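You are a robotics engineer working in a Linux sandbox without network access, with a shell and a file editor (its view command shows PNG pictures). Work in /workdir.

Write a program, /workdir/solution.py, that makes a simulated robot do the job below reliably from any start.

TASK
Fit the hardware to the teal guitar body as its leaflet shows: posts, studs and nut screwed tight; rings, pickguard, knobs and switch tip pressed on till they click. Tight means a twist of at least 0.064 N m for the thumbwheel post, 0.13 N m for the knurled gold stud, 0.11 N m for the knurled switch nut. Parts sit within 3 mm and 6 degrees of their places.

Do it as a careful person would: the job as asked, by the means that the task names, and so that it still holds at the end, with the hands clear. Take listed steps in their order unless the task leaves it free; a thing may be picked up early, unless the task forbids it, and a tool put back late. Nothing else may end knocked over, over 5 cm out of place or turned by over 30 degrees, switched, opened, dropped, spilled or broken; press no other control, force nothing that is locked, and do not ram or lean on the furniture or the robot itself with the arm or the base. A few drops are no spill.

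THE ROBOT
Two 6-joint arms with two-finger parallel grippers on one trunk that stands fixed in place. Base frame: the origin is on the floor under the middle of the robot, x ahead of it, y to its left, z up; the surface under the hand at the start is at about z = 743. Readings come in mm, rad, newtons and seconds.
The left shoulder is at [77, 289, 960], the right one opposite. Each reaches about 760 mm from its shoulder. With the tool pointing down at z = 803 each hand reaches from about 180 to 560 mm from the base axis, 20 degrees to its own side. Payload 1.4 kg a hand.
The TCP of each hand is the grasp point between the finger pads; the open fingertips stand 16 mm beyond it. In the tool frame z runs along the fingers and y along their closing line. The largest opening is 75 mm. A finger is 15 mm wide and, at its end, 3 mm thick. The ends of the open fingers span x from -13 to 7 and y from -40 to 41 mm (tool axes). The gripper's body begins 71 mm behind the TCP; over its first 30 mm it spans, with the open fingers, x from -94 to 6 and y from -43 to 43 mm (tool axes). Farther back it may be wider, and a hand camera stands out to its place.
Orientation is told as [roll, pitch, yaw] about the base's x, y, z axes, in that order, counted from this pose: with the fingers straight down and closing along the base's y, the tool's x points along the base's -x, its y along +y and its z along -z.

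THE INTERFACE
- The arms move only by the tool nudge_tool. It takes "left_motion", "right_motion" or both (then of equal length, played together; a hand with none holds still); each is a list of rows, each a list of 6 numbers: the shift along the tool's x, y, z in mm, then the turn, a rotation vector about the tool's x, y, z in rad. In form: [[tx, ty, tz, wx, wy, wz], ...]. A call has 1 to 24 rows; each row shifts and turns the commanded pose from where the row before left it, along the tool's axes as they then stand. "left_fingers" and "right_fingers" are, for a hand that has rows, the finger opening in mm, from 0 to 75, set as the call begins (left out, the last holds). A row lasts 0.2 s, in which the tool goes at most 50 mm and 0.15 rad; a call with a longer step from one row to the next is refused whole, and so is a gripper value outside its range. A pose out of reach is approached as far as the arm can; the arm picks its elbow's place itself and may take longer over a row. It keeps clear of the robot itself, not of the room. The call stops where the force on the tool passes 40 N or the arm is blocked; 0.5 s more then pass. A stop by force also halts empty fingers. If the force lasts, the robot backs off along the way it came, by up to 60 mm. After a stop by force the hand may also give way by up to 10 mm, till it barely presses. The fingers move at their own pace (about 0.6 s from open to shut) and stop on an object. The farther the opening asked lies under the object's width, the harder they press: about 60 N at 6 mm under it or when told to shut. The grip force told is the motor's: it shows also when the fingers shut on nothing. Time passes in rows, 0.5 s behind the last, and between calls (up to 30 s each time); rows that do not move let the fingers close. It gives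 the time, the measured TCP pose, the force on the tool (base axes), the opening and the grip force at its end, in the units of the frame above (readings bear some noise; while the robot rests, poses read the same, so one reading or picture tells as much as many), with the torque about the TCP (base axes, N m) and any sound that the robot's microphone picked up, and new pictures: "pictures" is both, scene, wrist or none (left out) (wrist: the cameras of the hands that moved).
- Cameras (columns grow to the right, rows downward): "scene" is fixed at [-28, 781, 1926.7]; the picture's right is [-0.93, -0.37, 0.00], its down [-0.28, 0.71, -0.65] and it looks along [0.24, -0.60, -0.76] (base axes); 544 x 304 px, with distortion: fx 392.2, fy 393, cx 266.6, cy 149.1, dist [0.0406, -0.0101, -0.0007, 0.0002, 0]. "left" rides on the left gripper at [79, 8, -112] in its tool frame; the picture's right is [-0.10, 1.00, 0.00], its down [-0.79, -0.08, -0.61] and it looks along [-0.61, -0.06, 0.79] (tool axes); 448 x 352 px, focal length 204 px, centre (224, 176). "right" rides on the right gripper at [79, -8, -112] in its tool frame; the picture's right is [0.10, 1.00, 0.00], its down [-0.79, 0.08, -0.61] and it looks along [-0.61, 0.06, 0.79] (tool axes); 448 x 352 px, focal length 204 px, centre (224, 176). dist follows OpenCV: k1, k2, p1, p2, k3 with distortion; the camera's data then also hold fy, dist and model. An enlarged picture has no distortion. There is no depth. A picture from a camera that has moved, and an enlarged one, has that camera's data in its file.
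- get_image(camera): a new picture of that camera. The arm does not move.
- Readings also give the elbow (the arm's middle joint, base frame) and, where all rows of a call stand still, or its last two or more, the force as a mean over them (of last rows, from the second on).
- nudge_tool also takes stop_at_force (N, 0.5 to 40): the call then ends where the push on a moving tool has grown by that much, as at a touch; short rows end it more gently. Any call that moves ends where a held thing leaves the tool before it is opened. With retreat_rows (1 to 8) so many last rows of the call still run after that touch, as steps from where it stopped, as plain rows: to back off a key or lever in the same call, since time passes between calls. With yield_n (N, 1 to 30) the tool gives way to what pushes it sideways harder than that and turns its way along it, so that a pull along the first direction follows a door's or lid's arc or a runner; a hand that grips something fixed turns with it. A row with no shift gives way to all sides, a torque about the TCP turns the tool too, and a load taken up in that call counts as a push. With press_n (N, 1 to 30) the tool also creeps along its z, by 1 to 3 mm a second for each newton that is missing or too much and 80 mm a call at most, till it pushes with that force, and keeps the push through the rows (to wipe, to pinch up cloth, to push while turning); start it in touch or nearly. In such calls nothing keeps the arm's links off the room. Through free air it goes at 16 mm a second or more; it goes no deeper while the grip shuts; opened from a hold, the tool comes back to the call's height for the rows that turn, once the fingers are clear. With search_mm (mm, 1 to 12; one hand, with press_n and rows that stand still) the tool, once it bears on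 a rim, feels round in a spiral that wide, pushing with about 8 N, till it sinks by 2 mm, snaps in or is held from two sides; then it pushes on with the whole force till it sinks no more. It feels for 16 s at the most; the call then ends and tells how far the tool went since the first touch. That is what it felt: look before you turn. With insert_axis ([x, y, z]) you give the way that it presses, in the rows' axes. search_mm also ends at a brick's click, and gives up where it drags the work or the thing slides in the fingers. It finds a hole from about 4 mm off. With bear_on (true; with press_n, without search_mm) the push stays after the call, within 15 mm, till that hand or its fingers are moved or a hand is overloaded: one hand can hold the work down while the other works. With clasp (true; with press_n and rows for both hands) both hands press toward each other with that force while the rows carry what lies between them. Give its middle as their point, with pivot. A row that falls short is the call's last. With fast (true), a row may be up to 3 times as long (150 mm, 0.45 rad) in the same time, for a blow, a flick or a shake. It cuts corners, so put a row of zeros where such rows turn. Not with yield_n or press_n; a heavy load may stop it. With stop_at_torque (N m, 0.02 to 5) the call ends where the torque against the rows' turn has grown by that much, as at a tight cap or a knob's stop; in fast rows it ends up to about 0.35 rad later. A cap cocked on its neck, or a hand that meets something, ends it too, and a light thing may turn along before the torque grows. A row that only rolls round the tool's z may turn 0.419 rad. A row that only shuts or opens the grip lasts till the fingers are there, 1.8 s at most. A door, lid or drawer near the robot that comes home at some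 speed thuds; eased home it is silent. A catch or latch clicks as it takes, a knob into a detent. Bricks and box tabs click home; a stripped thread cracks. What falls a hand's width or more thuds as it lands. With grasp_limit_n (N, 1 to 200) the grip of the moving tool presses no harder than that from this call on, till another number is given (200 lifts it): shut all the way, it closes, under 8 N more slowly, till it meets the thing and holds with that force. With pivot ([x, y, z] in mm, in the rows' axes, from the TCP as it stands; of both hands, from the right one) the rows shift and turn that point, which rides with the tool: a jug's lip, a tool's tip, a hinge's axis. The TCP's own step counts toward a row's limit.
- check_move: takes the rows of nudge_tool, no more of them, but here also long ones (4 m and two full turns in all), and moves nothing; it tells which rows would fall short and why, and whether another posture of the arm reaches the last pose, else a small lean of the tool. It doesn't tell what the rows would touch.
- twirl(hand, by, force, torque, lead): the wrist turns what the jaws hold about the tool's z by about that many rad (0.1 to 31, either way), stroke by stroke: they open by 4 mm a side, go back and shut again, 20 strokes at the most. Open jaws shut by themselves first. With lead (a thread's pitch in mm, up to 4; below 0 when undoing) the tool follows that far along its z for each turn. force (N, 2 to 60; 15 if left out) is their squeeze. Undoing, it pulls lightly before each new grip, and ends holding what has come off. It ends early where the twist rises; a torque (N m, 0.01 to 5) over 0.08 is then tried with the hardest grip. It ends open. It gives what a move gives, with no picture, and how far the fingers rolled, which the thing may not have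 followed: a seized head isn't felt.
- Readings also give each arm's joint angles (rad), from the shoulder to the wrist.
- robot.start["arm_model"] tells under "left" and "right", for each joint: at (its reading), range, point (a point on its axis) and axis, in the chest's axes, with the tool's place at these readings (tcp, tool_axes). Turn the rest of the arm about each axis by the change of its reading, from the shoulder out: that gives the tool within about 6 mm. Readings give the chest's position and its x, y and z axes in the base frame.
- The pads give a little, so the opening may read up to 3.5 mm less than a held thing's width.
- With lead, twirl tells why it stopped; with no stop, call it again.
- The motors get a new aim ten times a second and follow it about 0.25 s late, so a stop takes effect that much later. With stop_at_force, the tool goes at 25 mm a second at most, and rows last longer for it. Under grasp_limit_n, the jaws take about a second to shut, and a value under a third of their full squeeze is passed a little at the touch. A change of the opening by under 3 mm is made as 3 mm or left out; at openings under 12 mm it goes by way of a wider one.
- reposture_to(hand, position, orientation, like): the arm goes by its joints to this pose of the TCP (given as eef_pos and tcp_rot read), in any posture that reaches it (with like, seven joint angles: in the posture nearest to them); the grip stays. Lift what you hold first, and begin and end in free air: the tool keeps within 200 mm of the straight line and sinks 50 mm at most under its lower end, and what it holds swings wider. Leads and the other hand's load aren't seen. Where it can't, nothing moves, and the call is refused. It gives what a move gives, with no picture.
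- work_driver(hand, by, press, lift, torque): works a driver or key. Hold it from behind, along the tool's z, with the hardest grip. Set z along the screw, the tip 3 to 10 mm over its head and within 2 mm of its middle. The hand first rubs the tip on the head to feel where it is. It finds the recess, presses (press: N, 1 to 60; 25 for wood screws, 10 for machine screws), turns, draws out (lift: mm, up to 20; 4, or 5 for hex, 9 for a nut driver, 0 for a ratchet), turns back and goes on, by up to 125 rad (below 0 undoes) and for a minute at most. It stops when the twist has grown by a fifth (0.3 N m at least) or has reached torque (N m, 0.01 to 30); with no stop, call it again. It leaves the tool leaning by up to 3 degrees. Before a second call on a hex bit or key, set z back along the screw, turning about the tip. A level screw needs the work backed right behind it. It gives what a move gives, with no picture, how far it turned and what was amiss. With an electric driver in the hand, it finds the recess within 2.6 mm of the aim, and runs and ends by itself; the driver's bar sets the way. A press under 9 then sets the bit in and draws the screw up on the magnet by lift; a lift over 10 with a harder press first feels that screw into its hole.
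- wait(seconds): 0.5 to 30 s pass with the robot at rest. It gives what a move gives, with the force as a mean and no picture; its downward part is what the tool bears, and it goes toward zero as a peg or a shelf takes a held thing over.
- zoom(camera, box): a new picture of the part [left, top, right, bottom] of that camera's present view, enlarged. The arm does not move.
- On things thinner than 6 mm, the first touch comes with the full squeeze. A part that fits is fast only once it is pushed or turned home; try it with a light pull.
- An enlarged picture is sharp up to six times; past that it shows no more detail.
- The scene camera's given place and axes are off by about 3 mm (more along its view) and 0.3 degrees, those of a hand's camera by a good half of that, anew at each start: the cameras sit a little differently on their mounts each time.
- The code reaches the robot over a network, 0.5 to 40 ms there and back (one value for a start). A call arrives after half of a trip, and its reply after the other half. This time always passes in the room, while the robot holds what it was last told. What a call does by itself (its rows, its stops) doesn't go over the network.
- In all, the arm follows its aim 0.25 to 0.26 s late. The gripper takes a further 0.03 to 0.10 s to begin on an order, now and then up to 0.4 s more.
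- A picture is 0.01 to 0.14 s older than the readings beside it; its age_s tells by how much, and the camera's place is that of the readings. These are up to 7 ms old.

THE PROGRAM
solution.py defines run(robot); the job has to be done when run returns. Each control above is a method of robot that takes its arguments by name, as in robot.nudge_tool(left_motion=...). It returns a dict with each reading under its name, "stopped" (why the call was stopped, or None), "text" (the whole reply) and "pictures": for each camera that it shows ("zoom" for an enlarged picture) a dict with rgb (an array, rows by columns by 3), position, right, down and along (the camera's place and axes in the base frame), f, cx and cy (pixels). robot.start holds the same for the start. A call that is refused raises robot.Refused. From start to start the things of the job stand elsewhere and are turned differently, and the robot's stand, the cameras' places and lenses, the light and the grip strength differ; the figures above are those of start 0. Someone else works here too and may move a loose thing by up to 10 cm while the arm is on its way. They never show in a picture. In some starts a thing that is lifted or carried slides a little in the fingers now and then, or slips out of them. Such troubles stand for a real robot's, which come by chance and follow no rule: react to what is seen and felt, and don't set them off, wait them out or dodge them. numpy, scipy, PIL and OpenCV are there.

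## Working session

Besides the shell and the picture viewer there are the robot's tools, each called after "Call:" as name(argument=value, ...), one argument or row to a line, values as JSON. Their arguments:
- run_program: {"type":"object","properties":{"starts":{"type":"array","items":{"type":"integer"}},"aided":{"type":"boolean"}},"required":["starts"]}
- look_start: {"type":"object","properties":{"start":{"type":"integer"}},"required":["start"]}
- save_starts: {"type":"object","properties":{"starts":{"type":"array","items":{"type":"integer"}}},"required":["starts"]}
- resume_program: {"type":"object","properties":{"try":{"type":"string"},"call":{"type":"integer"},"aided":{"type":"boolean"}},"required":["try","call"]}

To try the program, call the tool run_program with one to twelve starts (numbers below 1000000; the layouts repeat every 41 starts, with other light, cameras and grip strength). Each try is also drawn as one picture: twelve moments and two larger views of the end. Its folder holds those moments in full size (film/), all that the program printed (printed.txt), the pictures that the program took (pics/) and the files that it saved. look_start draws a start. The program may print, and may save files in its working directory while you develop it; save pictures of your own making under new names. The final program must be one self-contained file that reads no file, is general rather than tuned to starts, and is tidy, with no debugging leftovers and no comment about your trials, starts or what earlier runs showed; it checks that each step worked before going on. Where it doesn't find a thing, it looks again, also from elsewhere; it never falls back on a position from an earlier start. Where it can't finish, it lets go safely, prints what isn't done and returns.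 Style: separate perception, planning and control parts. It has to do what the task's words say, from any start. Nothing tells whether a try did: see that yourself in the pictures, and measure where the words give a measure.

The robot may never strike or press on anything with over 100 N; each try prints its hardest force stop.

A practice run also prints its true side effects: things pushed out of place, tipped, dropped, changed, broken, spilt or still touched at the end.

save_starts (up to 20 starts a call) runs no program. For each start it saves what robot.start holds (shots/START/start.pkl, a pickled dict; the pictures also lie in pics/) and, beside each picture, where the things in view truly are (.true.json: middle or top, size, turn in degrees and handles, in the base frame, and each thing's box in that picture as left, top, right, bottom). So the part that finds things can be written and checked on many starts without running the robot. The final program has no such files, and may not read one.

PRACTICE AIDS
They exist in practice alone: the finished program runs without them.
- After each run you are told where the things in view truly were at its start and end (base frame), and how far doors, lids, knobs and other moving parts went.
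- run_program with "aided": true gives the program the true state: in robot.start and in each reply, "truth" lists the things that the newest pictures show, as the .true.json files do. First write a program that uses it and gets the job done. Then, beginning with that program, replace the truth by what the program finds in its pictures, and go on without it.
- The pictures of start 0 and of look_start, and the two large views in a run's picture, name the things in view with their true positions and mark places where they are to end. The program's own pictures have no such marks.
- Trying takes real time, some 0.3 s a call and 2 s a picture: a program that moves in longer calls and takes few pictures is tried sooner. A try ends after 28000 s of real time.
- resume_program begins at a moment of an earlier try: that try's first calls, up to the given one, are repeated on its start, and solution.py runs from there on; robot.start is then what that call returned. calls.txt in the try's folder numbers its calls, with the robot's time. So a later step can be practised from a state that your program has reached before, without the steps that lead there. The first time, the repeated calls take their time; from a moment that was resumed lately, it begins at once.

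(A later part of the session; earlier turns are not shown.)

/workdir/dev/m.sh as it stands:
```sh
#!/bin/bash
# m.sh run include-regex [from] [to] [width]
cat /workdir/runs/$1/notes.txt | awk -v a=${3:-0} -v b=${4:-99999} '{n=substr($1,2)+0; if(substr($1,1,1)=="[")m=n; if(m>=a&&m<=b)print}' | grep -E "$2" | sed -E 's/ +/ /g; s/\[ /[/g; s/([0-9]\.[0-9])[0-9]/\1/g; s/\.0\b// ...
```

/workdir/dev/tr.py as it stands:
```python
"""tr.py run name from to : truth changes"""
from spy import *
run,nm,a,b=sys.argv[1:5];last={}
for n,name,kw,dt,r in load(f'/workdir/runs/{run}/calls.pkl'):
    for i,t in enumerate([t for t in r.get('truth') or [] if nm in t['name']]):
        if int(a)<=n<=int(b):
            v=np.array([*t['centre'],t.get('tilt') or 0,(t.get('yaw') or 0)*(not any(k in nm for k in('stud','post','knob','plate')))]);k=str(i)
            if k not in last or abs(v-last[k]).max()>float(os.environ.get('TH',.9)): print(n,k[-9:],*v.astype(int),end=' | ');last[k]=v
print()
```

Call:
run_program(
  starts=[2,3,10,11,12,13,14,15,16,17,18,19],
  aided=true,
)

```text
start 2: the program ran to its end; ended at 2227 s after 1946 calls; force stops 0; side effects: none; picture: runs/035_start2/film.png
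truly, at the start (base frame, mm): cream humbucker middle [243.0, -538.0, 751.0], turned 46.0 degrees; silver humbucker middle [257.0, -460.0, 751.0], turned 84.0 degrees; black humbucker middle [214.0, -632.0, 751.0], turned -169.0 degrees; saddle bridge middle [487.0, 80.0, 746.0], turned -60.0 degrees; gold tailpiece middle [349.0, 303.0, 747.0], turned -37.0 degrees; round switch plate middle [394.0, -560.0, 746.0], turned -158.0 degrees; thumbwheel post middle [247.0, 211.0, 755.0], turned -153.0 degrees; thumbwheel post middle [450.0, 198.0, 755.0], turned -109.0 degrees; knurled gold stud middle [628.0, 120.0, 753.0], turned 104.0 degrees; knurled gold stud middle [234.0, 164.0, 753.0], turned 67.0 degrees; pickup ring middle [607.0, -468.0, 744.0], turned -55.0 degrees; pickup ring middle [380.0, -548.0, 744.0], turned -119.0 degrees; pickup ring middle [377.0, -662.0, 744.0], turned 84.0 degrees; cream pickguard middle [486.0, -515.0, 755.0], turned -90.0 degrees; amber volume knob middle [532.0, 302.0, 748.0], turned 174.0 degrees; amber volume knob middle [469.0, 142.0, 748.0], turned -126.0 degrees
truly, at the end (base frame, mm): cream humbucker middle [369.0, -282.0, 784.0], turned 90.0 degrees; silver humbucker middle [370.0, -226.0, 784.0], turned 90.0 degrees; black humbucker middle [370.0, -170.0, 784.0], turned -90.0 degrees; saddle bridge middle [369.0, -123.0, 800.0], turned -90.0 degrees; gold tailpiece middle [369.0, -76.0, 792.0], turned -91.0 degrees; round switch plate middle [453.0, -342.0, 786.0], turned 116.0 degrees; thumbwheel post middle [333.0, -124.0, 791.0], turned -1.0 degrees; thumbwheel post middle [407.0, -124.0, 791.0], turned -4.0 degrees; knurled gold stud middle [411.0, -76.0, 788.0], turned 78.0 degrees; knurled gold stud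 middle [329.0, -76.0, 788.0], turned 74.0 degrees; pickup ring middle [370.0, -170.0, 789.0], turned 90.0 degrees; pickup ring middle [370.0, -282.0, 789.0], turned -90.0 degrees; pickup ring middle [370.0, -226.0, 789.0], turned -90.0 degrees; cream pickguard middle [298.0, -256.0, 793.0], turned -90.0 degrees; amber volume knob middle [244.0, -106.0, 796.0], turned 24.0 degrees; amber volume knob middle [272.0, -152.0, 796.0], turned -169.0 degrees
Trying again: the bridge is not where it was.
Trying again: the right arm: stopped in row 11 (right hand): the held thing left the tool; the commanded pose is now the measured one.
Trying again: the fingers missed the switch plate.

start 3: the program ran to its end; ended at 3315 s after 2937 calls; force stops 0; side effects: eg knob is still touched; picture: runs/035_start3/film.png
truly, at the start (base frame, mm): cream humbucker middle [367.0, -425.0, 751.0], turned -159.0 degrees; silver humbucker middle [328.0, -274.0, 751.0], turned -164.0 degrees; black humbucker middle [352.0, -349.0, 751.0], turned -86.0 degrees; saddle bridge middle [390.0, 349.0, 746.0], turned 168.0 degrees; gold tailpiece middle [621.0, 333.0, 747.0], turned 13.0 degrees; round switch plate middle [514.0, -428.0, 741.0], turned 80.0 degrees; thumbwheel post middle [433.0, 309.0, 755.0], turned 36.0 degrees; thumbwheel post middle [437.0, 369.0, 748.0], turned -149.0 degrees; knurled gold stud middle [743.0, 290.0, 753.0], turned 179.0 degrees; knurled gold stud middle [520.0, 325.0, 753.0], turned -50.0 degrees; pickup ring middle [697.0, -297.0, 744.0], turned 161.0 degrees; pickup ring middle [471.0, -305.0, 744.0], turned 143.0 degrees; pickup ring middle [530.0, -451.0, 746.0], turned -171.0 degrees; cream pickguard middle [580.0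, -311.0, 755.0], turned -92.0 degrees; amber volume knob middle [330.0, 303.0, 748.0], turned 110.0 degrees; amber volume knob middle [709.0, 340.0, 748.0], turned -143.0 degrees
truly, at the end (base frame, mm): cream humbucker middle [470.0, -82.0, 784.0], turned -90.0 degrees; silver humbucker middle [470.0, -25.0, 784.0], turned 90.0 degrees; black humbucker middle [470.0, 30.0, 784.0], turned -90.0 degrees; saddle bridge middle [470.0, 76.0, 800.0], turned 90.0 degrees; gold tailpiece middle [469.0, 124.0, 792.0], turned -91.0 degrees; round switch plate middle [504.0, -431.0, 741.0], turned 88.0 degrees; thumbwheel post middle [507.0, 76.0, 791.0], turned -179.0 degrees; thumbwheel post middle [433.0, 76.0, 791.0], turned -165.0 degrees; knurled gold stud middle [511.0, 124.0, 788.0], turned 102.0 degrees; knurled gold stud middle [429.0, 124.0, 788.0], turned 4.0 degrees; pickup ring middle [470.0, -82.0, 789.0], turned 90.0 degrees; pickup ring middle [470.0, 30.0, 789.0], turned 90.0 degrees; pickup ring middle [470.0, -26.0, 789.0], turned -90.0 degrees; cream pickguard middle [398.0, -56.0, 793.0], turned -90.0 degrees; amber volume knob middle [372.0, 48.0, 796.0], turned 34.0 degrees; amber volume knob middle [563.0, 315.0, 768.0], turned -145.0 degrees
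Trying again: the thumbwheel post is not where it was.
Trying again: the pickup ring does not get to its place.
Trying again: the pickup ring does not get to its place.
Trying again: the pickup ring does not get to its place.
Trying again: the pickup ring does not get to its place.
Trying again: the pickup ring is not where it was.
Trying again: the pickup ring is not where it was.
Trying again: the right arm: stopped in row 4 (right hand): the held thing left the tool; the commanded pose is now the measured one.

start 10: the program ran to its end; ended at 2040 s after 1789 calls; force stops 0; side effects: none; picture: runs/035_start10/film.png
truly, at the start (base frame, mm): cream humbucker middle [239.0, -530.0, 751.0], turned 32.0 degrees; silver humbucker middle [231.0, -369.0, 751.0], turned -102.0 degrees; black humbucker middle [261.0, -433.0, 751.0], turned 94.0 degrees; saddle bridge middle [312.0, 171.0, 746.0], turned 101.0 degrees; gold tailpiece middle [524.0, 216.0, 747.0], turned -6.0 degrees; round switch plate middle [307.0, -515.0, 741.0], turned 175.0 degrees; thumbwheel post middle [584.0, 283.0, 755.0], turned 44.0 degrees; knurled gold stud middle [476.0, 167.0, 753.0], turned 29.0 degrees; knurled gold stud middle [460.0, 218.0, 753.0], turned -27.0 degrees; pickup ring middle [364.0, -380.0, 744.0], turned -88.0 degrees; pickup ring middle [391.0, -447.0, 744.0], turned -90.0 degrees; pickup ring middle [648.0, -383.0, 744.0], turned 168.0 degrees; cream pickguard middle [494.0, -411.0, 755.0], turned -95.0 degrees; amber volume knob middle [623.0, 181.0, 748.0], turned 137.0 degrees; amber volume knob middle [473.0, 329.0, 748.0], turned -137.0 degrees; black tone knob middle [421.0, 420.0, 748.0], turned 74.0 degrees
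truly, at the end (base frame, mm): cream humbucker middle [370.0, -182.0, 784.0], turned 90.0 degrees; silver humbucker middle [369.0, -126.0, 784.0], turned -90.0 degrees; black humbucker middle [370.0, -70.0, 784.0], turned 90.0 degrees; saddle bridge middle [370.0, -23.0, 800.0], turned 90.0 degrees; gold tailpiece middle [369.0, 24.0, 792.0], turned -91.0 degrees; round switch plate middle [454.0, -242.0, 786.0], turned 162.0 degrees; thumbwheel post middle [407.0, -24.0, 791.0], turned 78.0 degrees; thumbwheel post middle [333.0, -24.0, 791.0], turned 148.0 degrees; knurled gold stud middle [329.0, 24.0, 788.0], turned 85.0 degrees; knurled gold stud middle [411.0, 24.0, 788.0], turned -35.0 degrees; pickup ring middle [370.0, -70.0, 789.0], turned -90.0 degrees; pickup ring middle [370.0, -126.0, 789.0], turned -90.0 degrees; pickup ring middle [370.0, -182.0, 789.0], turned 90.0 degrees; cream pickguard middle [298.0, -156.0, 793.0], turned -90.0 degrees; amber volume knob middle [272.0, -52.0, 796.0], turned 50.0 degrees; amber volume knob middle [244.0, -6.0, 796.0], turned -136.0 degrees

start 11: the program ran to its end; ended at 2110 s after 1819 calls; force stops 0; side effects: none; picture: runs/035_start11/film.png
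truly, at the start (base frame, mm): cream humbucker middle [258.0, -636.0, 751.0], turned 51.0 degrees; silver humbucker middle [199.0, -441.0, 751.0], turned -91.0 degrees; black humbucker middle [273.0, -501.0, 751.0], turned -96.0 degrees; saddle bridge middle [364.0, 275.0, 746.0], turned 75.0 degrees; gold tailpiece middle [638.0, 145.0, 747.0], turned 107.0 degrees; round switch plate middle [203.0, -500.0, 741.0], turned 174.0 degrees; thumbwheel post middle [438.0, 155.0, 748.0], turned -95.0 degrees; thumbwheel post middle [227.0, 173.0, 755.0], turned 80.0 degrees; knurled gold stud middle [276.0, 300.0, 753.0], turned 101.0 degrees; knurled gold stud middle [328.0, 93.0, 753.0], turned -149.0 degrees; pickup ring middle [374.0, -485.0, 744.0], turned -96.0 degrees; pickup ring middle [388.0, -596.0, 744.0], turned -25.0 degrees; pickup ring middle [605.0, -484.0, 744.0], turned -4.0 degrees; cream pickguard middle [492.0, -516.0, 755.0], turned -84.0 degrees; amber volume knob middle [489.0, 200.0, 748.0], turned -179.0 degrees; amber volume knob middle [241.0, 258.0, 748.0], turned -95.0 degrees
truly, at the end (base frame, mm): cream humbucker middle [369.0, -282.0, 784.0], turned -90.0 degrees; silver humbucker middle [370.0, -225.0, 784.0], turned -90.0 degrees; black humbucker middle [369.0, -170.0, 784.0], turned -90.0 degrees; saddle bridge middle [370.0, -124.0, 800.0], turned 90.0 degrees; gold tailpiece middle [369.0, -77.0, 792.0], turned 90.0 degrees; round switch plate middle [454.0, -342.0, 786.0], turned 132.0 degrees; thumbwheel post middle [407.0, -124.0, 791.0], turned -140.0 degrees; thumbwheel post middle [333.0, -124.0, 791.0], turned -100.0 degrees; knurled gold stud middle [411.0, -76.0, 788.0], turned 141.0 degrees; knurled gold stud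 middle [329.0, -76.0, 788.0], turned -133.0 degrees; pickup ring middle [370.0, -170.0, 789.0], turned -90.0 degrees; pickup ring middle [370.0, -282.0, 789.0], turned -90.0 degrees; pickup ring middle [370.0, -226.0, 789.0], turned -90.0 degrees; cream pickguard middle [298.0, -256.0, 793.0], turned -90.0 degrees; amber volume knob middle [244.0, -106.0, 796.0], turned 78.0 degrees; amber volume knob middle [272.0, -152.0, 796.0], turned -95.0 degrees
Trying again: the switch tip does not go in.

start 12: the program ran to its end; ended at 2138 s after 1911 calls; force stops 0; side effects: none; picture: runs/035_start12/film.png
truly, at the start (base frame, mm): cream humbucker middle [285.0, -481.0, 751.0], turned 161.0 degrees; silver humbucker middle [286.0, -317.0, 751.0], turned -61.0 degrees; black humbucker middle [317.0, -405.0, 751.0], turned -95.0 degrees; saddle bridge middle [542.0, 286.0, 746.0], turned 171.0 degrees; gold tailpiece middle [665.0, 275.0, 747.0], turned 36.0 degrees; round switch plate middle [440.0, -450.0, 748.0], turned 68.0 degrees; thumbwheel post middle [361.0, 299.0, 755.0], turned -134.0 degrees; thumbwheel post middle [510.0, 204.0, 755.0], turned -23.0 degrees; knurled gold stud middle [487.0, 412.0, 753.0], turned 13.0 degrees; knurled gold stud middle [421.0, 392.0, 753.0], turned -165.0 degrees; pickup ring middle [405.0, -325.0, 744.0], turned -93.0 degrees; pickup ring middle [425.0, -396.0, 744.0], turned -90.0 degrees; pickup ring middle [418.0, -497.0, 744.0], turned 168.0 degrees; cream pickguard middle [545.0, -359.0, 755.0], turned -90.0 degrees; amber volume knob middle [647.0, 381.0, 748.0], turned 153.0 degrees; amber volume knob middle [354.0, 382.0, 748.0], turned 13.0 degrees
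truly, at the end (base frame, mm): cream humbucker middle [420.0, -132.0, 784.0], turned -90.0 degrees; silver humbucker middle [420.0, -76.0, 784.0], turned -90.0 degrees; black humbucker middle [420.0, -20.0, 784.0], turned -90.0 degrees; saddle bridge middle [420.0, 27.0, 800.0], turned -90.0 degrees; gold tailpiece middle [419.0, 74.0, 792.0], turned -90.0 degrees; round switch plate middle [503.0, -192.0, 786.0], turned -84.0 degrees; thumbwheel post middle [383.0, 26.0, 791.0], turned -68.0 degrees; thumbwheel post middle [457.0, 26.0, 791.0], turned -3.0 degrees; knurled gold stud middle [461.0, 74.0, 788.0], turned 25.0 degrees; knurled gold stud middle [379.0, 74.0, 788.0], turned -178.0 degrees; pickup ring middle [420.0, -20.0, 789.0], turned -90.0 degrees; pickup ring middle [420.0, -76.0, 789.0], turned -90.0 degrees; pickup ring middle [420.0, -132.0, 789.0], turned -90.0 degrees; cream pickguard middle [348.0, -106.0, 793.0], turned -90.0 degrees; amber volume knob middle [294.0, 44.0, 796.0], turned 82.0 degrees; amber volume knob middle [322.0, -2.0, 796.0], turned 90.0 degrees
Trying again: the fingers do not get round the tailpiece.
Trying again: the gold stud does not get tight.
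Trying again: the cream humbucker is not where it was.

start 13: the program ran to its end; ended at 2213 s after 1960 calls; force stops 0; side effects: none; picture: runs/035_start13/film.png
truly, at the start (base frame, mm): cream humbucker middle [684.0, -343.0, 751.0], turned -154.0 degrees; silver humbucker middle [272.0, -403.0, 751.0], turned -123.0 degrees; black humbucker middle [230.0, -523.0, 751.0], turned 151.0 degrees; saddle bridge middle [478.0, 215.0, 746.0], turned -37.0 degrees; gold tailpiece middle [585.0, 198.0, 747.0], turned 95.0 degrees; round switch plate middle [540.0, -382.0, 741.0], turned -53.0 degrees; thumbwheel post middle [381.0, 392.0, 755.0], turned 88.0 degrees; thumbwheel post middle [558.0, 304.0, 755.0], turned -63.0 degrees; knurled gold stud middle [484.0, 366.0, 753.0], turned 39.0 degrees; pickup ring middle [381.0, -372.0, 744.0], turned -102.0 degrees; pickup ring middle [375.0, -446.0, 744.0], turned -90.0 degrees; pickup ring middle [415.0, -537.0, 744.0], turned 38.0 degrees; cream pickguard middle [485.0, -415.0, 755.0], turned -91.0 degrees; amber volume knob middle [490.0, 302.0, 748.0], turned -67.0 degrees; amber volume knob middle [259.0, 395.0, 748.0], turned 119.0 degrees; black tone knob middle [564.0, 245.0, 748.0], turned -18.0 degrees
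truly, at the end (base frame, mm): cream humbucker middle [370.0, -182.0, 784.0], turned 90.0 degrees; silver humbucker middle [370.0, -126.0, 784.0], turned -90.0 degrees; black humbucker middle [370.0, -70.0, 784.0], turned 90.0 degrees; saddle bridge middle [370.0, -23.0, 800.0], turned -90.0 degrees; gold tailpiece middle [371.0, 23.0, 792.0], turned 90.0 degrees; round switch plate middle [454.0, -242.0, 786.0], turned -160.0 degrees; thumbwheel post middle [333.0, -24.0, 791.0], turned -35.0 degrees; thumbwheel post middle [407.0, -24.0, 791.0], turned 105.0 degrees; knurled gold stud middle [329.0, 24.0, 788.0], turned 78.0 degrees; knurled gold stud middle [182.0, 193.0, 753.0], turned -18.0 degrees; pickup ring middle [370.0, -70.0, 789.0], turned -90.0 degrees; pickup ring middle [370.0, -126.0, 789.0], turned -90.0 degrees; pickup ring middle [370.0, -182.0, 789.0], turned -90.0 degrees; cream pickguard middle [298.0, -156.0, 793.0], turned -90.0 degrees; amber volume knob middle [272.0, -52.0, 796.0], turned 142.0 degrees; amber volume knob middle [244.0, -6.0, 796.0], turned -137.0 degrees
Trying again: the gold stud is not where it was.
Trying again: the gold stud is not where it was.
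Trying again: the left arm: left hand out of reach, approached as far as the arm can.
Trying again: the left arm: stopped in row 11 (left hand): the arm was blocked (arm near the robot's body); the commanded pose is now the measured one.
Trying again: the left arm: left hand out of reach, approached as far as the arm can.
Trying again: the left arm: left hand out of reach, approached as far as the arm can.
Trying again: the left arm: left hand out of reach, approached as far as the arm can.
Trying again: the left arm: left hand out of reach, approached as far as the arm can.
Trying again: the left arm: left hand out of reach, approached as far as the arm can.
Trying again: the left arm: left hand out of reach, approached as far as the arm can.
Trying again: the left arm: left hand out of reach, approached as far as the arm can.
Trying again: the gold stud does not get tight.
Trying again: the cream humbucker cannot be put there as it is held.
Trying again: the switch tip does not go in.

start 14: the program ran to its end; ended at 3173 s after 2622 calls; force stops 0; side effects: eg pickup cream on the floor; picture: runs/035_start14/film.png
truly, at the start (base frame, mm): cream humbucker middle [359.0, -653.0, 751.0], turned 24.0 degrees; silver humbucker middle [339.0, -462.0, 751.0], turned 70.0 degrees; black humbucker middle [361.0, -564.0, 751.0], turned -84.0 degrees; saddle bridge middle [562.0, 231.0, 746.0], turned 175.0 degrees; gold tailpiece middle [362.0, 81.0, 747.0], turned 63.0 degrees; round switch plate middle [549.0, -468.0, 746.0], turned -174.0 degrees; thumbwheel post middle [353.0, 168.0, 755.0], turned 137.0 degrees; thumbwheel post middle [397.0, 192.0, 755.0], turned -70.0 degrees; knurled gold stud middle [592.0, 93.0, 753.0], turned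 173.0 degrees; knurled gold stud middle [690.0, 130.0, 753.0], turned -72.0 degrees; pickup ring middle [446.0, -484.0, 744.0], turned 102.0 degrees; pickup ring middle [687.0, -570.0, 744.0], turned -24.0 degrees; pickup ring middle [477.0, -606.0, 744.0], turned -140.0 degrees; cream pickguard middle [586.0, -515.0, 755.0], turned -90.0 degrees; amber volume knob middle [399.0, 261.0, 748.0], turned -166.0 degrees; amber volume knob middle [601.0, 137.0, 748.0], turned -127.0 degrees
truly, at the end (base frame, mm): silver humbucker middle [422.0, -414.0, 761.0], turned -46.0 degrees; black humbucker middle [469.0, -170.0, 784.0], turned -90.0 degrees; saddle bridge middle [469.0, -124.0, 800.0], turned 90.0 degrees; gold tailpiece middle [469.0, -77.0, 792.0], turned -90.0 degrees; round switch plate middle [549.0, -468.0, 746.0], turned -174.0 degrees; thumbwheel post middle [507.0, -124.0, 791.0], turned 77.0 degrees; thumbwheel post middle [433.0, -124.0, 791.0], turned -58.0 degrees; knurled gold stud middle [429.0, -76.0, 788.0], turned 163.0 degrees; knurled gold stud middle [511.0, -76.0, 788.0], turned -126.0 degrees; pickup ring middle [446.0, -484.0, 744.0], turned 102.0 degrees; pickup ring middle [687.0, -570.0, 744.0], turned -24.0 degrees; pickup ring middle [477.0, -606.0, 744.0], turned -140.0 degrees; cream pickguard middle [586.0, -515.0, 755.0], turned -90.0 degrees; amber volume knob middle [399.0, 261.0, 748.0], turned -166.0 degrees; amber volume knob middle [601.0, 137.0, 748.0], turned -127.0 degrees; black tone knob middle [443.0, 172.0, 748.0], turned -57.0 degrees
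Trying again: the gold stud does not go in.
Trying again: the right arm: stopped in row 11 (right hand): the held thing left the tool; the commanded pose is now the measured one.
Trying again: the silver humbucker is not where it was.
Trying again: the silver humbucker is not where it was.
Trying again: the silver humbucker does not get to its place.
Trying again: the silver humbucker is not where it was.
Trying again: the silver humbucker does not get to its place.
Trying again: the silver humbucker is not where it was.
Trying again: the silver humbucker is not where it was.
Trying again: the cream humbucker does not get to its place.
Trying again: the cream humbucker is not where it was.

start 15: the program ran to its end; ended at 2014 s after 1795 calls; force stops 0; side effects: none; picture: runs/035_start15/film.png
truly, at the start (base frame, mm): cream humbucker middle [341.0, -475.0, 751.0], turned -23.0 degrees; silver humbucker middle [292.0, -334.0, 751.0], turned -90.0 degrees; black humbucker middle [272.0, -445.0, 751.0], turned -3.0 degrees; saddle bridge middle [482.0, 396.0, 746.0], turned 81.0 degrees; gold tailpiece middle [587.0, 224.0, 747.0], turned 46.0 degrees; round switch plate middle [378.0, -329.0, 749.0], turned -34.0 degrees; thumbwheel post middle [365.0, 382.0, 755.0], turned 94.0 degrees; thumbwheel post middle [665.0, 244.0, 755.0], turned 18.0 degrees; knurled gold stud middle [601.0, 315.0, 753.0], turned 109.0 degrees; knurled gold stud middle [471.0, 322.0, 753.0], turned 106.0 degrees; pickup ring middle [403.0, -319.0, 744.0], turned -82.0 degrees; pickup ring middle [443.0, -442.0, 744.0], turned -60.0 degrees; pickup ring middle [606.0, -423.0, 744.0], turned -174.0 degrees; cream pickguard middle [534.0, -373.0, 755.0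], turned -89.0 degrees; amber volume knob middle [386.0, 496.0, 748.0], turned 24.0 degrees; amber volume knob middle [543.0, 344.0, 748.0], turned 68.0 degrees
truly, at the end (base frame, mm): cream humbucker middle [420.0, -132.0, 784.0], turned -89.0 degrees; silver humbucker middle [421.0, -76.0, 784.0], turned -90.0 degrees; black humbucker middle [419.0, -20.0, 784.0], turned 90.0 degrees; saddle bridge middle [419.0, 27.0, 800.0], turned 90.0 degrees; gold tailpiece middle [419.0, 74.0, 792.0], turned 89.0 degrees; round switch plate middle [503.0, -191.0, 786.0], turned 21.0 degrees; thumbwheel post middle [383.0, 26.0, 791.0], turned -28.0 degrees; thumbwheel post middle [457.0, 26.0, 791.0], turned -70.0 degrees; knurled gold stud middle [461.0, 74.0, 788.0], turned 77.0 degrees; knurled gold stud middle [379.0, 74.0, 788.0], turned 86.0 degrees; pickup ring middle [420.0, -132.0, 789.0], turned -90.0 degrees; pickup ring middle [420.0, -20.0, 789.0], turned -90.0 degrees; pickup ring middle [420.0, -76.0, 789.0], turned -90.0 degrees; cream pickguard middle [348.0, -106.0, 793.0], turned -90.0 degrees; amber volume knob middle [294.0, 44.0, 796.0], turned 97.0 degrees; amber volume knob middle [322.0, -2.0, 796.0], turned -95.0 degrees

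start 16: the program ran to its end; ended at 2189 s after 1970 calls; force stops 0; side effects: none; picture: runs/035_start16/film.png
truly, at the start (base frame, mm): cream humbucker middle [436.0, -504.0, 751.0], turned -176.0 degrees; silver humbucker middle [273.0, -388.0, 751.0], turned -159.0 degrees; black humbucker middle [275.0, -497.0, 751.0], turned 168.0 degrees; saddle bridge middle [742.0, 247.0, 746.0], turned -29.0 degrees; gold tailpiece middle [562.0, 290.0, 747.0], turned 0.0 degrees; round switch plate middle [684.0, -297.0, 741.0], turned 106.0 degrees; thumbwheel post middle [265.0, 436.0, 755.0], turned 176.0 degrees; thumbwheel post middle [378.0, 384.0, 755.0], turned -40.0 degrees; knurled gold stud middle [502.0, 221.0, 753.0], turned 144.0 degrees; knurled gold stud middle [615.0, 262.0, 753.0], turned -28.0 degrees; pickup ring middle [411.0, -313.0, 744.0], turned -88.0 degrees; pickup ring middle [384.0, -393.0, 744.0], turned 65.0 degrees; pickup ring middle [646.0, -443.0, 744.0], turned -79.0 degrees; cream pickguard middle [539.0, -398.0, 755.0], turned -87.0 degrees; amber volume knob middle [508.0, 357.0, 748.0], turned -130.0 degrees; amber volume knob middle [320.0, 403.0, 748.0], turned -131.0 degrees
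truly, at the end (base frame, mm): cream humbucker middle [419.0, -132.0, 784.0], turned 90.0 degrees; silver humbucker middle [419.0, -76.0, 784.0], turned -90.0 degrees; black humbucker middle [420.0, -20.0, 784.0], turned -90.0 degrees; saddle bridge middle [420.0, 26.0, 800.0], turned -90.0 degrees; gold tailpiece middle [419.0, 75.0, 792.0], turned -91.0 degrees; round switch plate middle [505.0, -191.0, 786.0], turned -34.0 degrees; thumbwheel post middle [383.0, 26.0, 791.0], turned 100.0 degrees; thumbwheel post middle [457.0, 26.0, 791.0], turned 93.0 degrees; knurled gold stud middle [379.0, 74.0, 788.0], turned -179.0 degrees; knurled gold stud middle [461.0, 74.0, 788.0], turned -55.0 degrees; pickup ring middle [420.0, -20.0, 789.0], turned -90.0 degrees; pickup ring middle [420.0, -76.0, 789.0], turned 90.0 degrees; pickup ring middle [420.0, -132.0, 789.0], turned -90.0 degrees; cream pickguard middle [348.0, -106.0, 793.0], turned -90.0 degrees; amber volume knob middle [322.0, -2.0, 796.0], turned -24.0 degrees; amber volume knob middle [294.0, 44.0, 796.0], turned 168.0 degrees
Trying again: the switch plate is not where it was.

start 17: the program ran to its end; ended at 2330 s after 1999 calls; force stops 0; side effects: none; picture: runs/035_start17/film.png
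truly, at the start (base frame, mm): cream humbucker middle [299.0, -565.0, 751.0], turned -100.0 degrees; silver humbucker middle [328.0, -410.0, 751.0], turned -12.0 degrees; black humbucker middle [302.0, -505.0, 751.0], turned -89.0 degrees; saddle bridge middle [622.0, 268.0, 746.0], turned 80.0 degrees; gold tailpiece middle [575.0, 174.0, 747.0], turned 4.0 degrees; round switch plate middle [566.0, -459.0, 752.0], turned 161.0 degrees; thumbwheel post middle [513.0, 116.0, 755.0], turned 82.0 degrees; knurled gold stud middle [281.0, 296.0, 753.0], turned -167.0 degrees; knurled gold stud middle [256.0, 130.0, 753.0], turned 0.0 degrees; pickup ring middle [425.0, -422.0, 744.0], turned -90.0 degrees; pickup ring middle [710.0, -444.0, 744.0], turned -177.0 degrees; pickup ring middle [421.0, -520.0, 744.0], turned 37.0 degrees; cream pickguard middle [536.0, -465.0, 755.0], turned -90.0 degrees; amber volume knob middle [316.0, 352.0, 748.0], turned 64.0 degrees; amber volume knob middle [507.0, 281.0, 748.0], turned -100.0 degrees; black tone knob middle [329.0, 129.0, 748.0], turned 114.0 degrees
truly, at the end (base frame, mm): cream humbucker middle [419.0, -232.0, 784.0], turned -90.0 degrees; silver humbucker middle [419.0, -176.0, 784.0], turned 90.0 degrees; black humbucker middle [420.0, -120.0, 784.0], turned -90.0 degrees; saddle bridge middle [420.0, -73.0, 800.0], turned 90.0 degrees; gold tailpiece middle [419.0, -26.0, 792.0], turned -91.0 degrees; round switch plate middle [556.0, -458.0, 747.0], turned 166.0 degrees; thumbwheel post middle [457.0, -74.0, 791.0], turned -158.0 degrees; thumbwheel post middle [383.0, -74.0, 791.0], turned 118.0 degrees; knurled gold stud middle [461.0, -26.0, 788.0], turned -126.0 degrees; knurled gold stud middle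 [379.0, -26.0, 788.0], turned 5.0 degrees; pickup ring middle [420.0, -120.0, 789.0], turned -90.0 degrees; pickup ring middle [420.0, -232.0, 789.0], turned 90.0 degrees; pickup ring middle [420.0, -176.0, 789.0], turned 90.0 degrees; cream pickguard middle [348.0, -206.0, 793.0], turned -90.0 degrees; amber volume knob middle [294.0, -56.0, 796.0], turned 155.0 degrees; amber volume knob middle [322.0, -102.0, 796.0], turned 6.0 degrees
Trying again: the right arm: stopped in row 4 (right hand): the held thing left the tool; the commanded pose is now the measured one.
Trying again: the hands have no way to move the switch plate.
Trying again: the hands have no way to move the switch plate.
Trying again: the hands have no way to move the switch plate.
Trying again: the hands have no way to move the switch plate.
Trying again: the hands have no way to move the switch plate.
Trying again: the hands have no way to move the switch plate.
Trying again: the hands have no way to move the switch plate.
Trying again: the hands have no way to move the switch plate.

start 18: the program ran to its end; ended at 1994 s after 1770 calls; force stops 0; side effects: none; picture: runs/035_start18/film.png
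truly, at the start (base frame, mm): cream humbucker middle [318.0, -496.0, 751.0], turned -96.0 degrees; silver humbucker middle [332.0, -412.0, 751.0], turned -97.0 degrees; black humbucker middle [450.0, -423.0, 751.0], turned -108.0 degrees; saddle bridge middle [542.0, 202.0, 746.0], turned -46.0 degrees; gold tailpiece middle [426.0, 369.0, 747.0], turned 58.0 degrees; round switch plate middle [610.0, -410.0, 741.0], turned 14.0 degrees; thumbwheel post middle [374.0, 184.0, 755.0], turned 36.0 degrees; thumbwheel post middle [531.0, 290.0, 755.0], turned 69.0 degrees; knurled gold stud middle [587.0, 123.0, 753.0], turned 145.0 degrees; knurled gold stud middle [676.0, 117.0, 753.0], turned 47.0 degrees; pickup ring middle [741.0, -440.0, 744.0], turned 88.0 degrees; pickup ring middle [430.0, -495.0, 744.0], turned -84.0 degrees; pickup ring middle [435.0, -593.0, 744.0], turned 144.0 degrees; cream pickguard middle [536.0, -465.0, 755.0], turned -90.0 degrees; amber volume knob middle [312.0, 251.0, 748.0], turned -171.0 degrees; amber volume knob middle [638.0, 287.0, 748.0], turned -156.0 degrees
truly, at the end (base frame, mm): cream humbucker middle [420.0, -232.0, 784.0], turned -90.0 degrees; silver humbucker middle [419.0, -176.0, 784.0], turned -90.0 degrees; black humbucker middle [420.0, -119.0, 784.0], turned -90.0 degrees; saddle bridge middle [419.0, -74.0, 800.0], turned -90.0 degrees; gold tailpiece middle [419.0, -26.0, 792.0], turned 90.0 degrees; round switch plate middle [504.0, -291.0, 786.0], turned -103.0 degrees; thumbwheel post middle [457.0, -74.0, 791.0], turned -131.0 degrees; thumbwheel post middle [383.0, -74.0, 791.0], turned 40.0 degrees; knurled gold stud middle [379.0, -26.0, 788.0], turned 109.0 degrees; knurled gold stud middle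 [461.0, -26.0, 788.0], turned 45.0 degrees; pickup ring middle [420.0, -176.0, 789.0], turned -90.0 degrees; pickup ring middle [420.0, -120.0, 789.0], turned -90.0 degrees; pickup ring middle [420.0, -232.0, 789.0], turned 90.0 degrees; cream pickguard middle [348.0, -206.0, 793.0], turned -90.0 degrees; amber volume knob middle [322.0, -102.0, 796.0], turned -33.0 degrees; amber volume knob middle [294.0, -56.0, 796.0], turned 98.0 degrees

start 19: the program ran to its end; ended at 2530 s after 2162 calls; force stops 0; side effects: none; picture: runs/035_start19/film.png
truly, at the start (base frame, mm): cream humbucker middle [296.0, -617.0, 751.0], turned -31.0 degrees; silver humbucker middle [293.0, -471.0, 751.0], turned -96.0 degrees; black humbucker middle [271.0, -536.0, 751.0], turned -99.0 degrees; saddle bridge middle [552.0, 164.0, 746.0], turned 1.0 degrees; gold tailpiece middle [736.0, 65.0, 747.0], turned 124.0 degrees; round switch plate middle [598.0, -653.0, 741.0], turned -162.0 degrees; thumbwheel post middle [383.0, 236.0, 755.0], turned -75.0 degrees; thumbwheel post middle [458.0, 296.0, 755.0], turned -22.0 degrees; knurled gold stud middle [499.0, 160.0, 753.0], turned -88.0 degrees; knurled gold stud middle [551.0, 274.0, 753.0], turned 72.0 degrees; pickup ring middle [685.0, -575.0, 744.0], turned 120.0 degrees; pickup ring middle [405.0, -502.0, 744.0], turned -135.0 degrees; pickup ring middle [431.0, -628.0, 744.0], turned -114.0 degrees; cream pickguard middle [536.0, -515.0, 755.0], turned -90.0 degrees; amber volume knob middle [690.0, 170.0, 748.0], turned -23.0 degrees; amber volume knob middle [319.0, 312.0, 748.0], turned 108.0 degrees
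truly, at the end (base frame, mm): cream humbucker middle [420.0, -281.0, 784.0], turned -90.0 degrees; silver humbucker middle [420.0, -225.0, 784.0], turned -90.0 degrees; black humbucker middle [420.0, -170.0, 784.0], turned -90.0 degrees; saddle bridge middle [420.0, -123.0, 800.0], turned 89.0 degrees; gold tailpiece middle [420.0, -78.0, 795.0], turned -90.0 degrees; round switch plate middle [504.0, -342.0, 786.0], turned 79.0 degrees; thumbwheel post middle [457.0, -123.0, 791.0], turned -90.0 degrees; thumbwheel post middle [383.0, -124.0, 791.0], turned -48.0 degrees; knurled gold stud middle [379.0, -76.0, 791.0], turned -36.0 degrees; knurled gold stud middle [461.0, -75.0, 791.0], turned 179.0 degrees; pickup ring middle [420.0, -281.0, 789.0], turned 90.0 degrees; pickup ring middle [420.0, -169.0, 789.0], turned -90.0 degrees; pickup ring middle [420.0, -225.0, 789.0], turned 90.0 degrees; cream pickguard middle [348.0, -255.0, 793.0], turned -90.0 degrees; amber volume knob middle [294.0, -106.0, 796.0], turned -95.0 degrees; amber volume knob middle [322.0, -152.0, 796.0], turned 62.0 degrees
Trying again: the left arm: stopped in row 13 (left hand): the held thing left the tool; the commanded pose is now the measured one.
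Trying again: the amber knob is not where it was.
```

```bash
cd /workdir/dev; TH=.9 python tr.py 035_start19 tailpiece 380 1200 | head -c 1200; ./m.sh 035_start19 '=====|TROUBLE|sweep|plan tail' 340 1200 130
```

```text
380 0 693 84 747 0 117 | 387 0 699 77 747 0 94 | 388 0 698 77 758 1 94 | 390 0 538 211 790 14 147 | 391 0 394 319 762 2 -175 | 394 0 395 319 753 2 -175 | 395 0 390 323 747 0 -175 | 408 0 391 323 747 0 -175 | 409 0 388 322 760 0 -175 | 411 0 456 134 803 10 -128 | 412 0 419 -75 805 0 -90 | 416 0 421 -78 800 0 -90 | 419 0 421 -75 796 1 -90 | 420 0 419 -76 795 0 -90 | 421 0 421 -76 797 1 -90 | 422 0 419 -75 794 0 -90 | 424 0 422 -78 799 1 -90 | 427 0 419 -75 792 1 -90 | 428 0 420 -76 796 1 -90 | 429 0 421 -77 798 0 -90 | 432 0 421 -76 792 1 -90 | 435 0 420 -75 792 1 -90 | 438 0 420 -76 792 1 -90 | 442 0 420 -76 792 0 -90 | 503 0 419 -75 792 0 -90 | 542 0 420 -77 792 0 -90 | 587 0 419 -76 792 0 -90 | 589 0 419 -77 792 0 -90 | 601 0 420 -79 794 7 -90 | 602 0 420 -78 795 5 -90 | 603 0 419 -78 795 5 -90 | 607 0 419 -78 795 2 -90 | 608 0 419 -78 795 3 -90 | 611 0 419 -78 795 2 -90 | 612 0 419 -77 795 0 -90 | 617 0 420 -76 795 0 -92 | 618 0 420 -76 795 1 -92 | 621 0 420 -77 795 1 -92 | 636 0 420 -77 795 1 -91 | 640 0 420 -76 795 1 -92 | 657 0 420 -76 795 2 -92 | 658 0 420 -77 795 2 -91 | 659 0 420 -77 795 1 -91 | 662 0 420 -76 795 1 -92 | 692 0 420 -77 795 1 -91 | 698 0 420 -78 795 2 -91 | 6[349 434s] ===== 2 tailpiece
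[376 470s] plan tailpiece n 55 total 17.4 pick 5.5 put 4.8 left tilt 0.7 0.7 from [688 88 743.5] to 37 [386. 320. 740] mins [5.5 i
[379 475s] plan tailpiece n 55 total 17.3 pick 5.4 put 4.8 left tilt 0.7 0.7 from [685.8 88. 744.5] to 37 [386. 320. 740] mins [5.
[398 498s] plan tailpiece n 1 total 2 pick 0.2 put 1.8 left tilt 0.2 0.2 from [379.5 323.4 747.7] to 0 [416.8 -75.6 785] mins [0. 
[402 508s] plan tailpiece n 1 total 2 pick 0.2 put 1.8 left tilt 0.2 0.2 from [381.1 324.8 746.6] to 0 [416.8 -75.6 785] mins [0. 
[444 542s] ===== 3 gold stud
[528 620s] sweep right 5 0 0 4.1
[568 687s] sweep right 0 0 2 0.9
[674 798s] ===== 4 gold stud
[679 802s] sweep right 5 0 0 4.1
[725 840s] sweep right 0 0.2 -3 0.8
[959 1090s] ===== 5 bridge
[1031 1175s] ===== 6 black humbucker
[1087 1220s] ===== 7 silver humbucker
[1126 1252s] ===== 8 cream humbucker
[1174 1294s] ===== 9 pickup ring
```

```bash
cd /workdir/dev && ./m.sh 035_start3 'drag|TROUBLE|=====|>>|assigned pickup|plan pickup' 1200 1500 130 | head -c 3000; TH=2.5 python tr.py 035_start3 "pickup ring" 1250 2700 | head -c 1500
```

```text
[1243 1500s] ===== 9 pickup ring
[1243 1500s] plan pickup ring n 1 total 2.7 pick 0.2 put 2.5 right tilt 0.2 0.2 from [460.3 -312. 742.6] to 0 [464.4 25.9 785.1] m
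[1246 1506s] plan pickup ring n 1 total 2.8 pick 0.2 put 2.5 right tilt 0.2 0.2 from [458.2 -311.9 743.4] to 0 [464.4 25.9 785.1] 
[1287 1543s] >> nudge_tool {'heard': 'snap'}
[1293 1547s] ===== 10 pickup ring
[1293 1547s] plan pickup ring n 37 total inf pick inf put inf left tilt -3.1 -3.1 from [686.8 -307.1 742.7] to 0 [464.7 -27. 785.7
[1293 1547s] drag pickup ring -2.9 [-46. -0. 0.] tilt 0.4 side 0.4 [9.7 -4 2.3]
[1296 1555s] drag pickup ring -2.8 [-46. 0.1 0. ] tilt 0.6 side 0 [6.9 -5.1 5. ]
[1315 1574s] assigned pickup ring 0.9 [658.4 -309.9 742.8 ] 0
[1315 1574s] plan pickup ring n 37 total inf pick inf put inf left tilt -3.1 -3.1 from [658.4 -309.9 742.8 ] to 0 [464.7 -27. 785.
[1315 1574s] drag pickup ring -2.2 [-26. 0.1 0. ] tilt 0.3 side 0.3 [9.5 -3.7 2.4]
[1318 1582s] drag pickup ring -2.1 [-26. 0 0. ] tilt 0.4 side -0.3 [9.6 -3.8 3.5]
[1338 1603s] assigned pickup ring 0.9 [647.4 -309.9 744] 0
[1338 1603s] plan pickup ring n 37 total inf pick inf put inf left tilt -3.1 -3.1 from [647.4 -309.9 744] to 0 [464.7 -27. 785.7] 
[1338 1603s] drag pickup ring -1.5 [-24.3 9 0. ] tilt 0.3 side 0.2 [9 0.4 2.4]
[1341 1612s] drag pickup ring -0.7 [-19.8 16.8 0. ] tilt 0.3 side 0.3 [7 5.5 2]
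[1360 1628s] assigned pickup ring 0.9 [641.4 -301.5 743.7] 0
[1360 1628s] plan pickup ring n 37 total inf pick inf put inf left tilt -3.1 -3.1 from [641.4 -301.5 743.7] to 0 [464.7 -27. 785.7
[1360 1628s] drag pickup ring -0.7 [-19.9 16.6 0. ] tilt 0.3 side 0.3 [7.5 6.5 2.5]
[1363 1636s] drag pickup ring -0.1 [-26. -0.2 0. ] tilt 0.3 side 0.3 [6.4 -3.6 2]
[1382 1654s] assigned pickup ring 0.8 [634.6 -297.9 744] 0
[1382 1654s] plan pickup ring n 37 total inf pick inf put inf left tilt 3.1 -3.1 from [634.6 -297.9 744] to 0 [464.7 -27. 785.7] m
[1382 1654s] drag pickup ring -0.6 [-19.9 16.6 0. ] tilt 0.3 side 0.2 [-6.4 -10.5 2.4]
[1385 1662s] drag pickup ring -0 [-26. -0.2 0. ] tilt 0.3 side 0.3 [-3 1.3 2]
[1404 1680s] assigned pickup ring 0.8 [633.3 -296.6 743] 0
[1404 1680s] plan pickup ring n 37 total inf pick inf put inf left tilt 3.1 -3.1 from [633.3 -296.6 743] to 0 [464.7 -27. 785.7] m
[1404 1680s] drag pickup ring -0.6 [-20. 16.6 0. ] tilt 0.3 side 0.2 [-6.9 -11.2 2.4]
[1407 1688s] drag pickup ring 0.1 [-26. -0.2 0. ] tilt 0.3 side 0.3 [-0 0.5 2]
[1426 1706s] assigned pickup ring 0.8 [633.1 -297 743.6] 0
[1426 1706s] plan pickup ring n 37 total inf pick inf put inf left tilt 3.1 -3.1 from [633.1 -297 743.6] to 0 [464.7 -27. 785.7] m
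[1426 1706s] drag pickup ring -0.6 [-19.9 16.6 0. ] tilt 0.3 side 0.2 [-6.9 -11.2 2.5 ]
[1429 1714s] drag pickup ring 0.1 [-26. -0.2 0. ] tilt 0.3 side 0.3 [-0 0.5 2]
[1448 1731s] assigned pickup ring 0.8 [633 -296.6 742.9] 0
[1448 1731s] TROUBLE the pickup ring does not get to its place [('fit_part', 109), ('set_in', 85), ('fetch', 144)]
[1466 1753s] assigned pickup1250 0 697 -297 744 0 161 | 1250 1 471 -305 744 0 143 | 1250 2 530 -451 746 3 -171 | 1257 1 472 -304 762 0 143 | 1259 1 500 -105 837 5 110 | 1260 1 469 30 810 1 90 | 1264 1 471 30 800 0 90 | 1267 1 471 31 803 0 90 | 1270 1 471 31 800 0 90 | 1273 1 470 30 796 0 90 | 1276 1 470 30 790 0 90 | 1302 0 669 -297 744 0 162 | 1325 0 657 -297 744 0 163 | 1347 0 651 -290 744 0 167 | 1369 0 644 -286 744 0 176 | 1391 0 642 -285 744 0 180 | 1827 2 523 -451 746 1 -164 | 1853 2 523 -451 761 3 -164 | 1855 2 538 -176 820 2 -117 | 1856 2 473 -26 813 1 -89 | 1857 2 472 -27 809 0 -89 | 1860 2 470 -26 803 0 -90 | 1867 2 469 -27 794 1 -90 | 1870 2 470 -26 791 1 -90 | 2298 1 470 -26 789 0 -90 | 2301 1 470 30 789 0 90 | 2302 1 470 -26 789 0 -90 | 2305 1 470 30 789 0 90 | 2306 1 470 -26 789 0 -90 | 2309 1 470 30 789 0 90 | 2630 0 641 -286 758 0 180 | 2632 0 489 -313 768 1 -179 | 2635 0 487 -313 744 0 -180 | 2657 0 490 -313 760 0 -180 | 2659 0 484 -189 817 2 127 | 2660 0 473 -83 813 0 90 | 2664 0 469 -82 802 0 90 | 2668 0 472 -81 805 0 90 | 2672 0 471 -82 801 0 90 | 2676 0 472 -81 805 0 90 | 2678 0 470 -82 800 1 90 | 2680 0 472 -81 805 0 90 | 2683 0 471 -81 800 0 90 | 2689 0 470 -82 794 0 90 | 2692 0 470 -82 790 0 90 | 
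```

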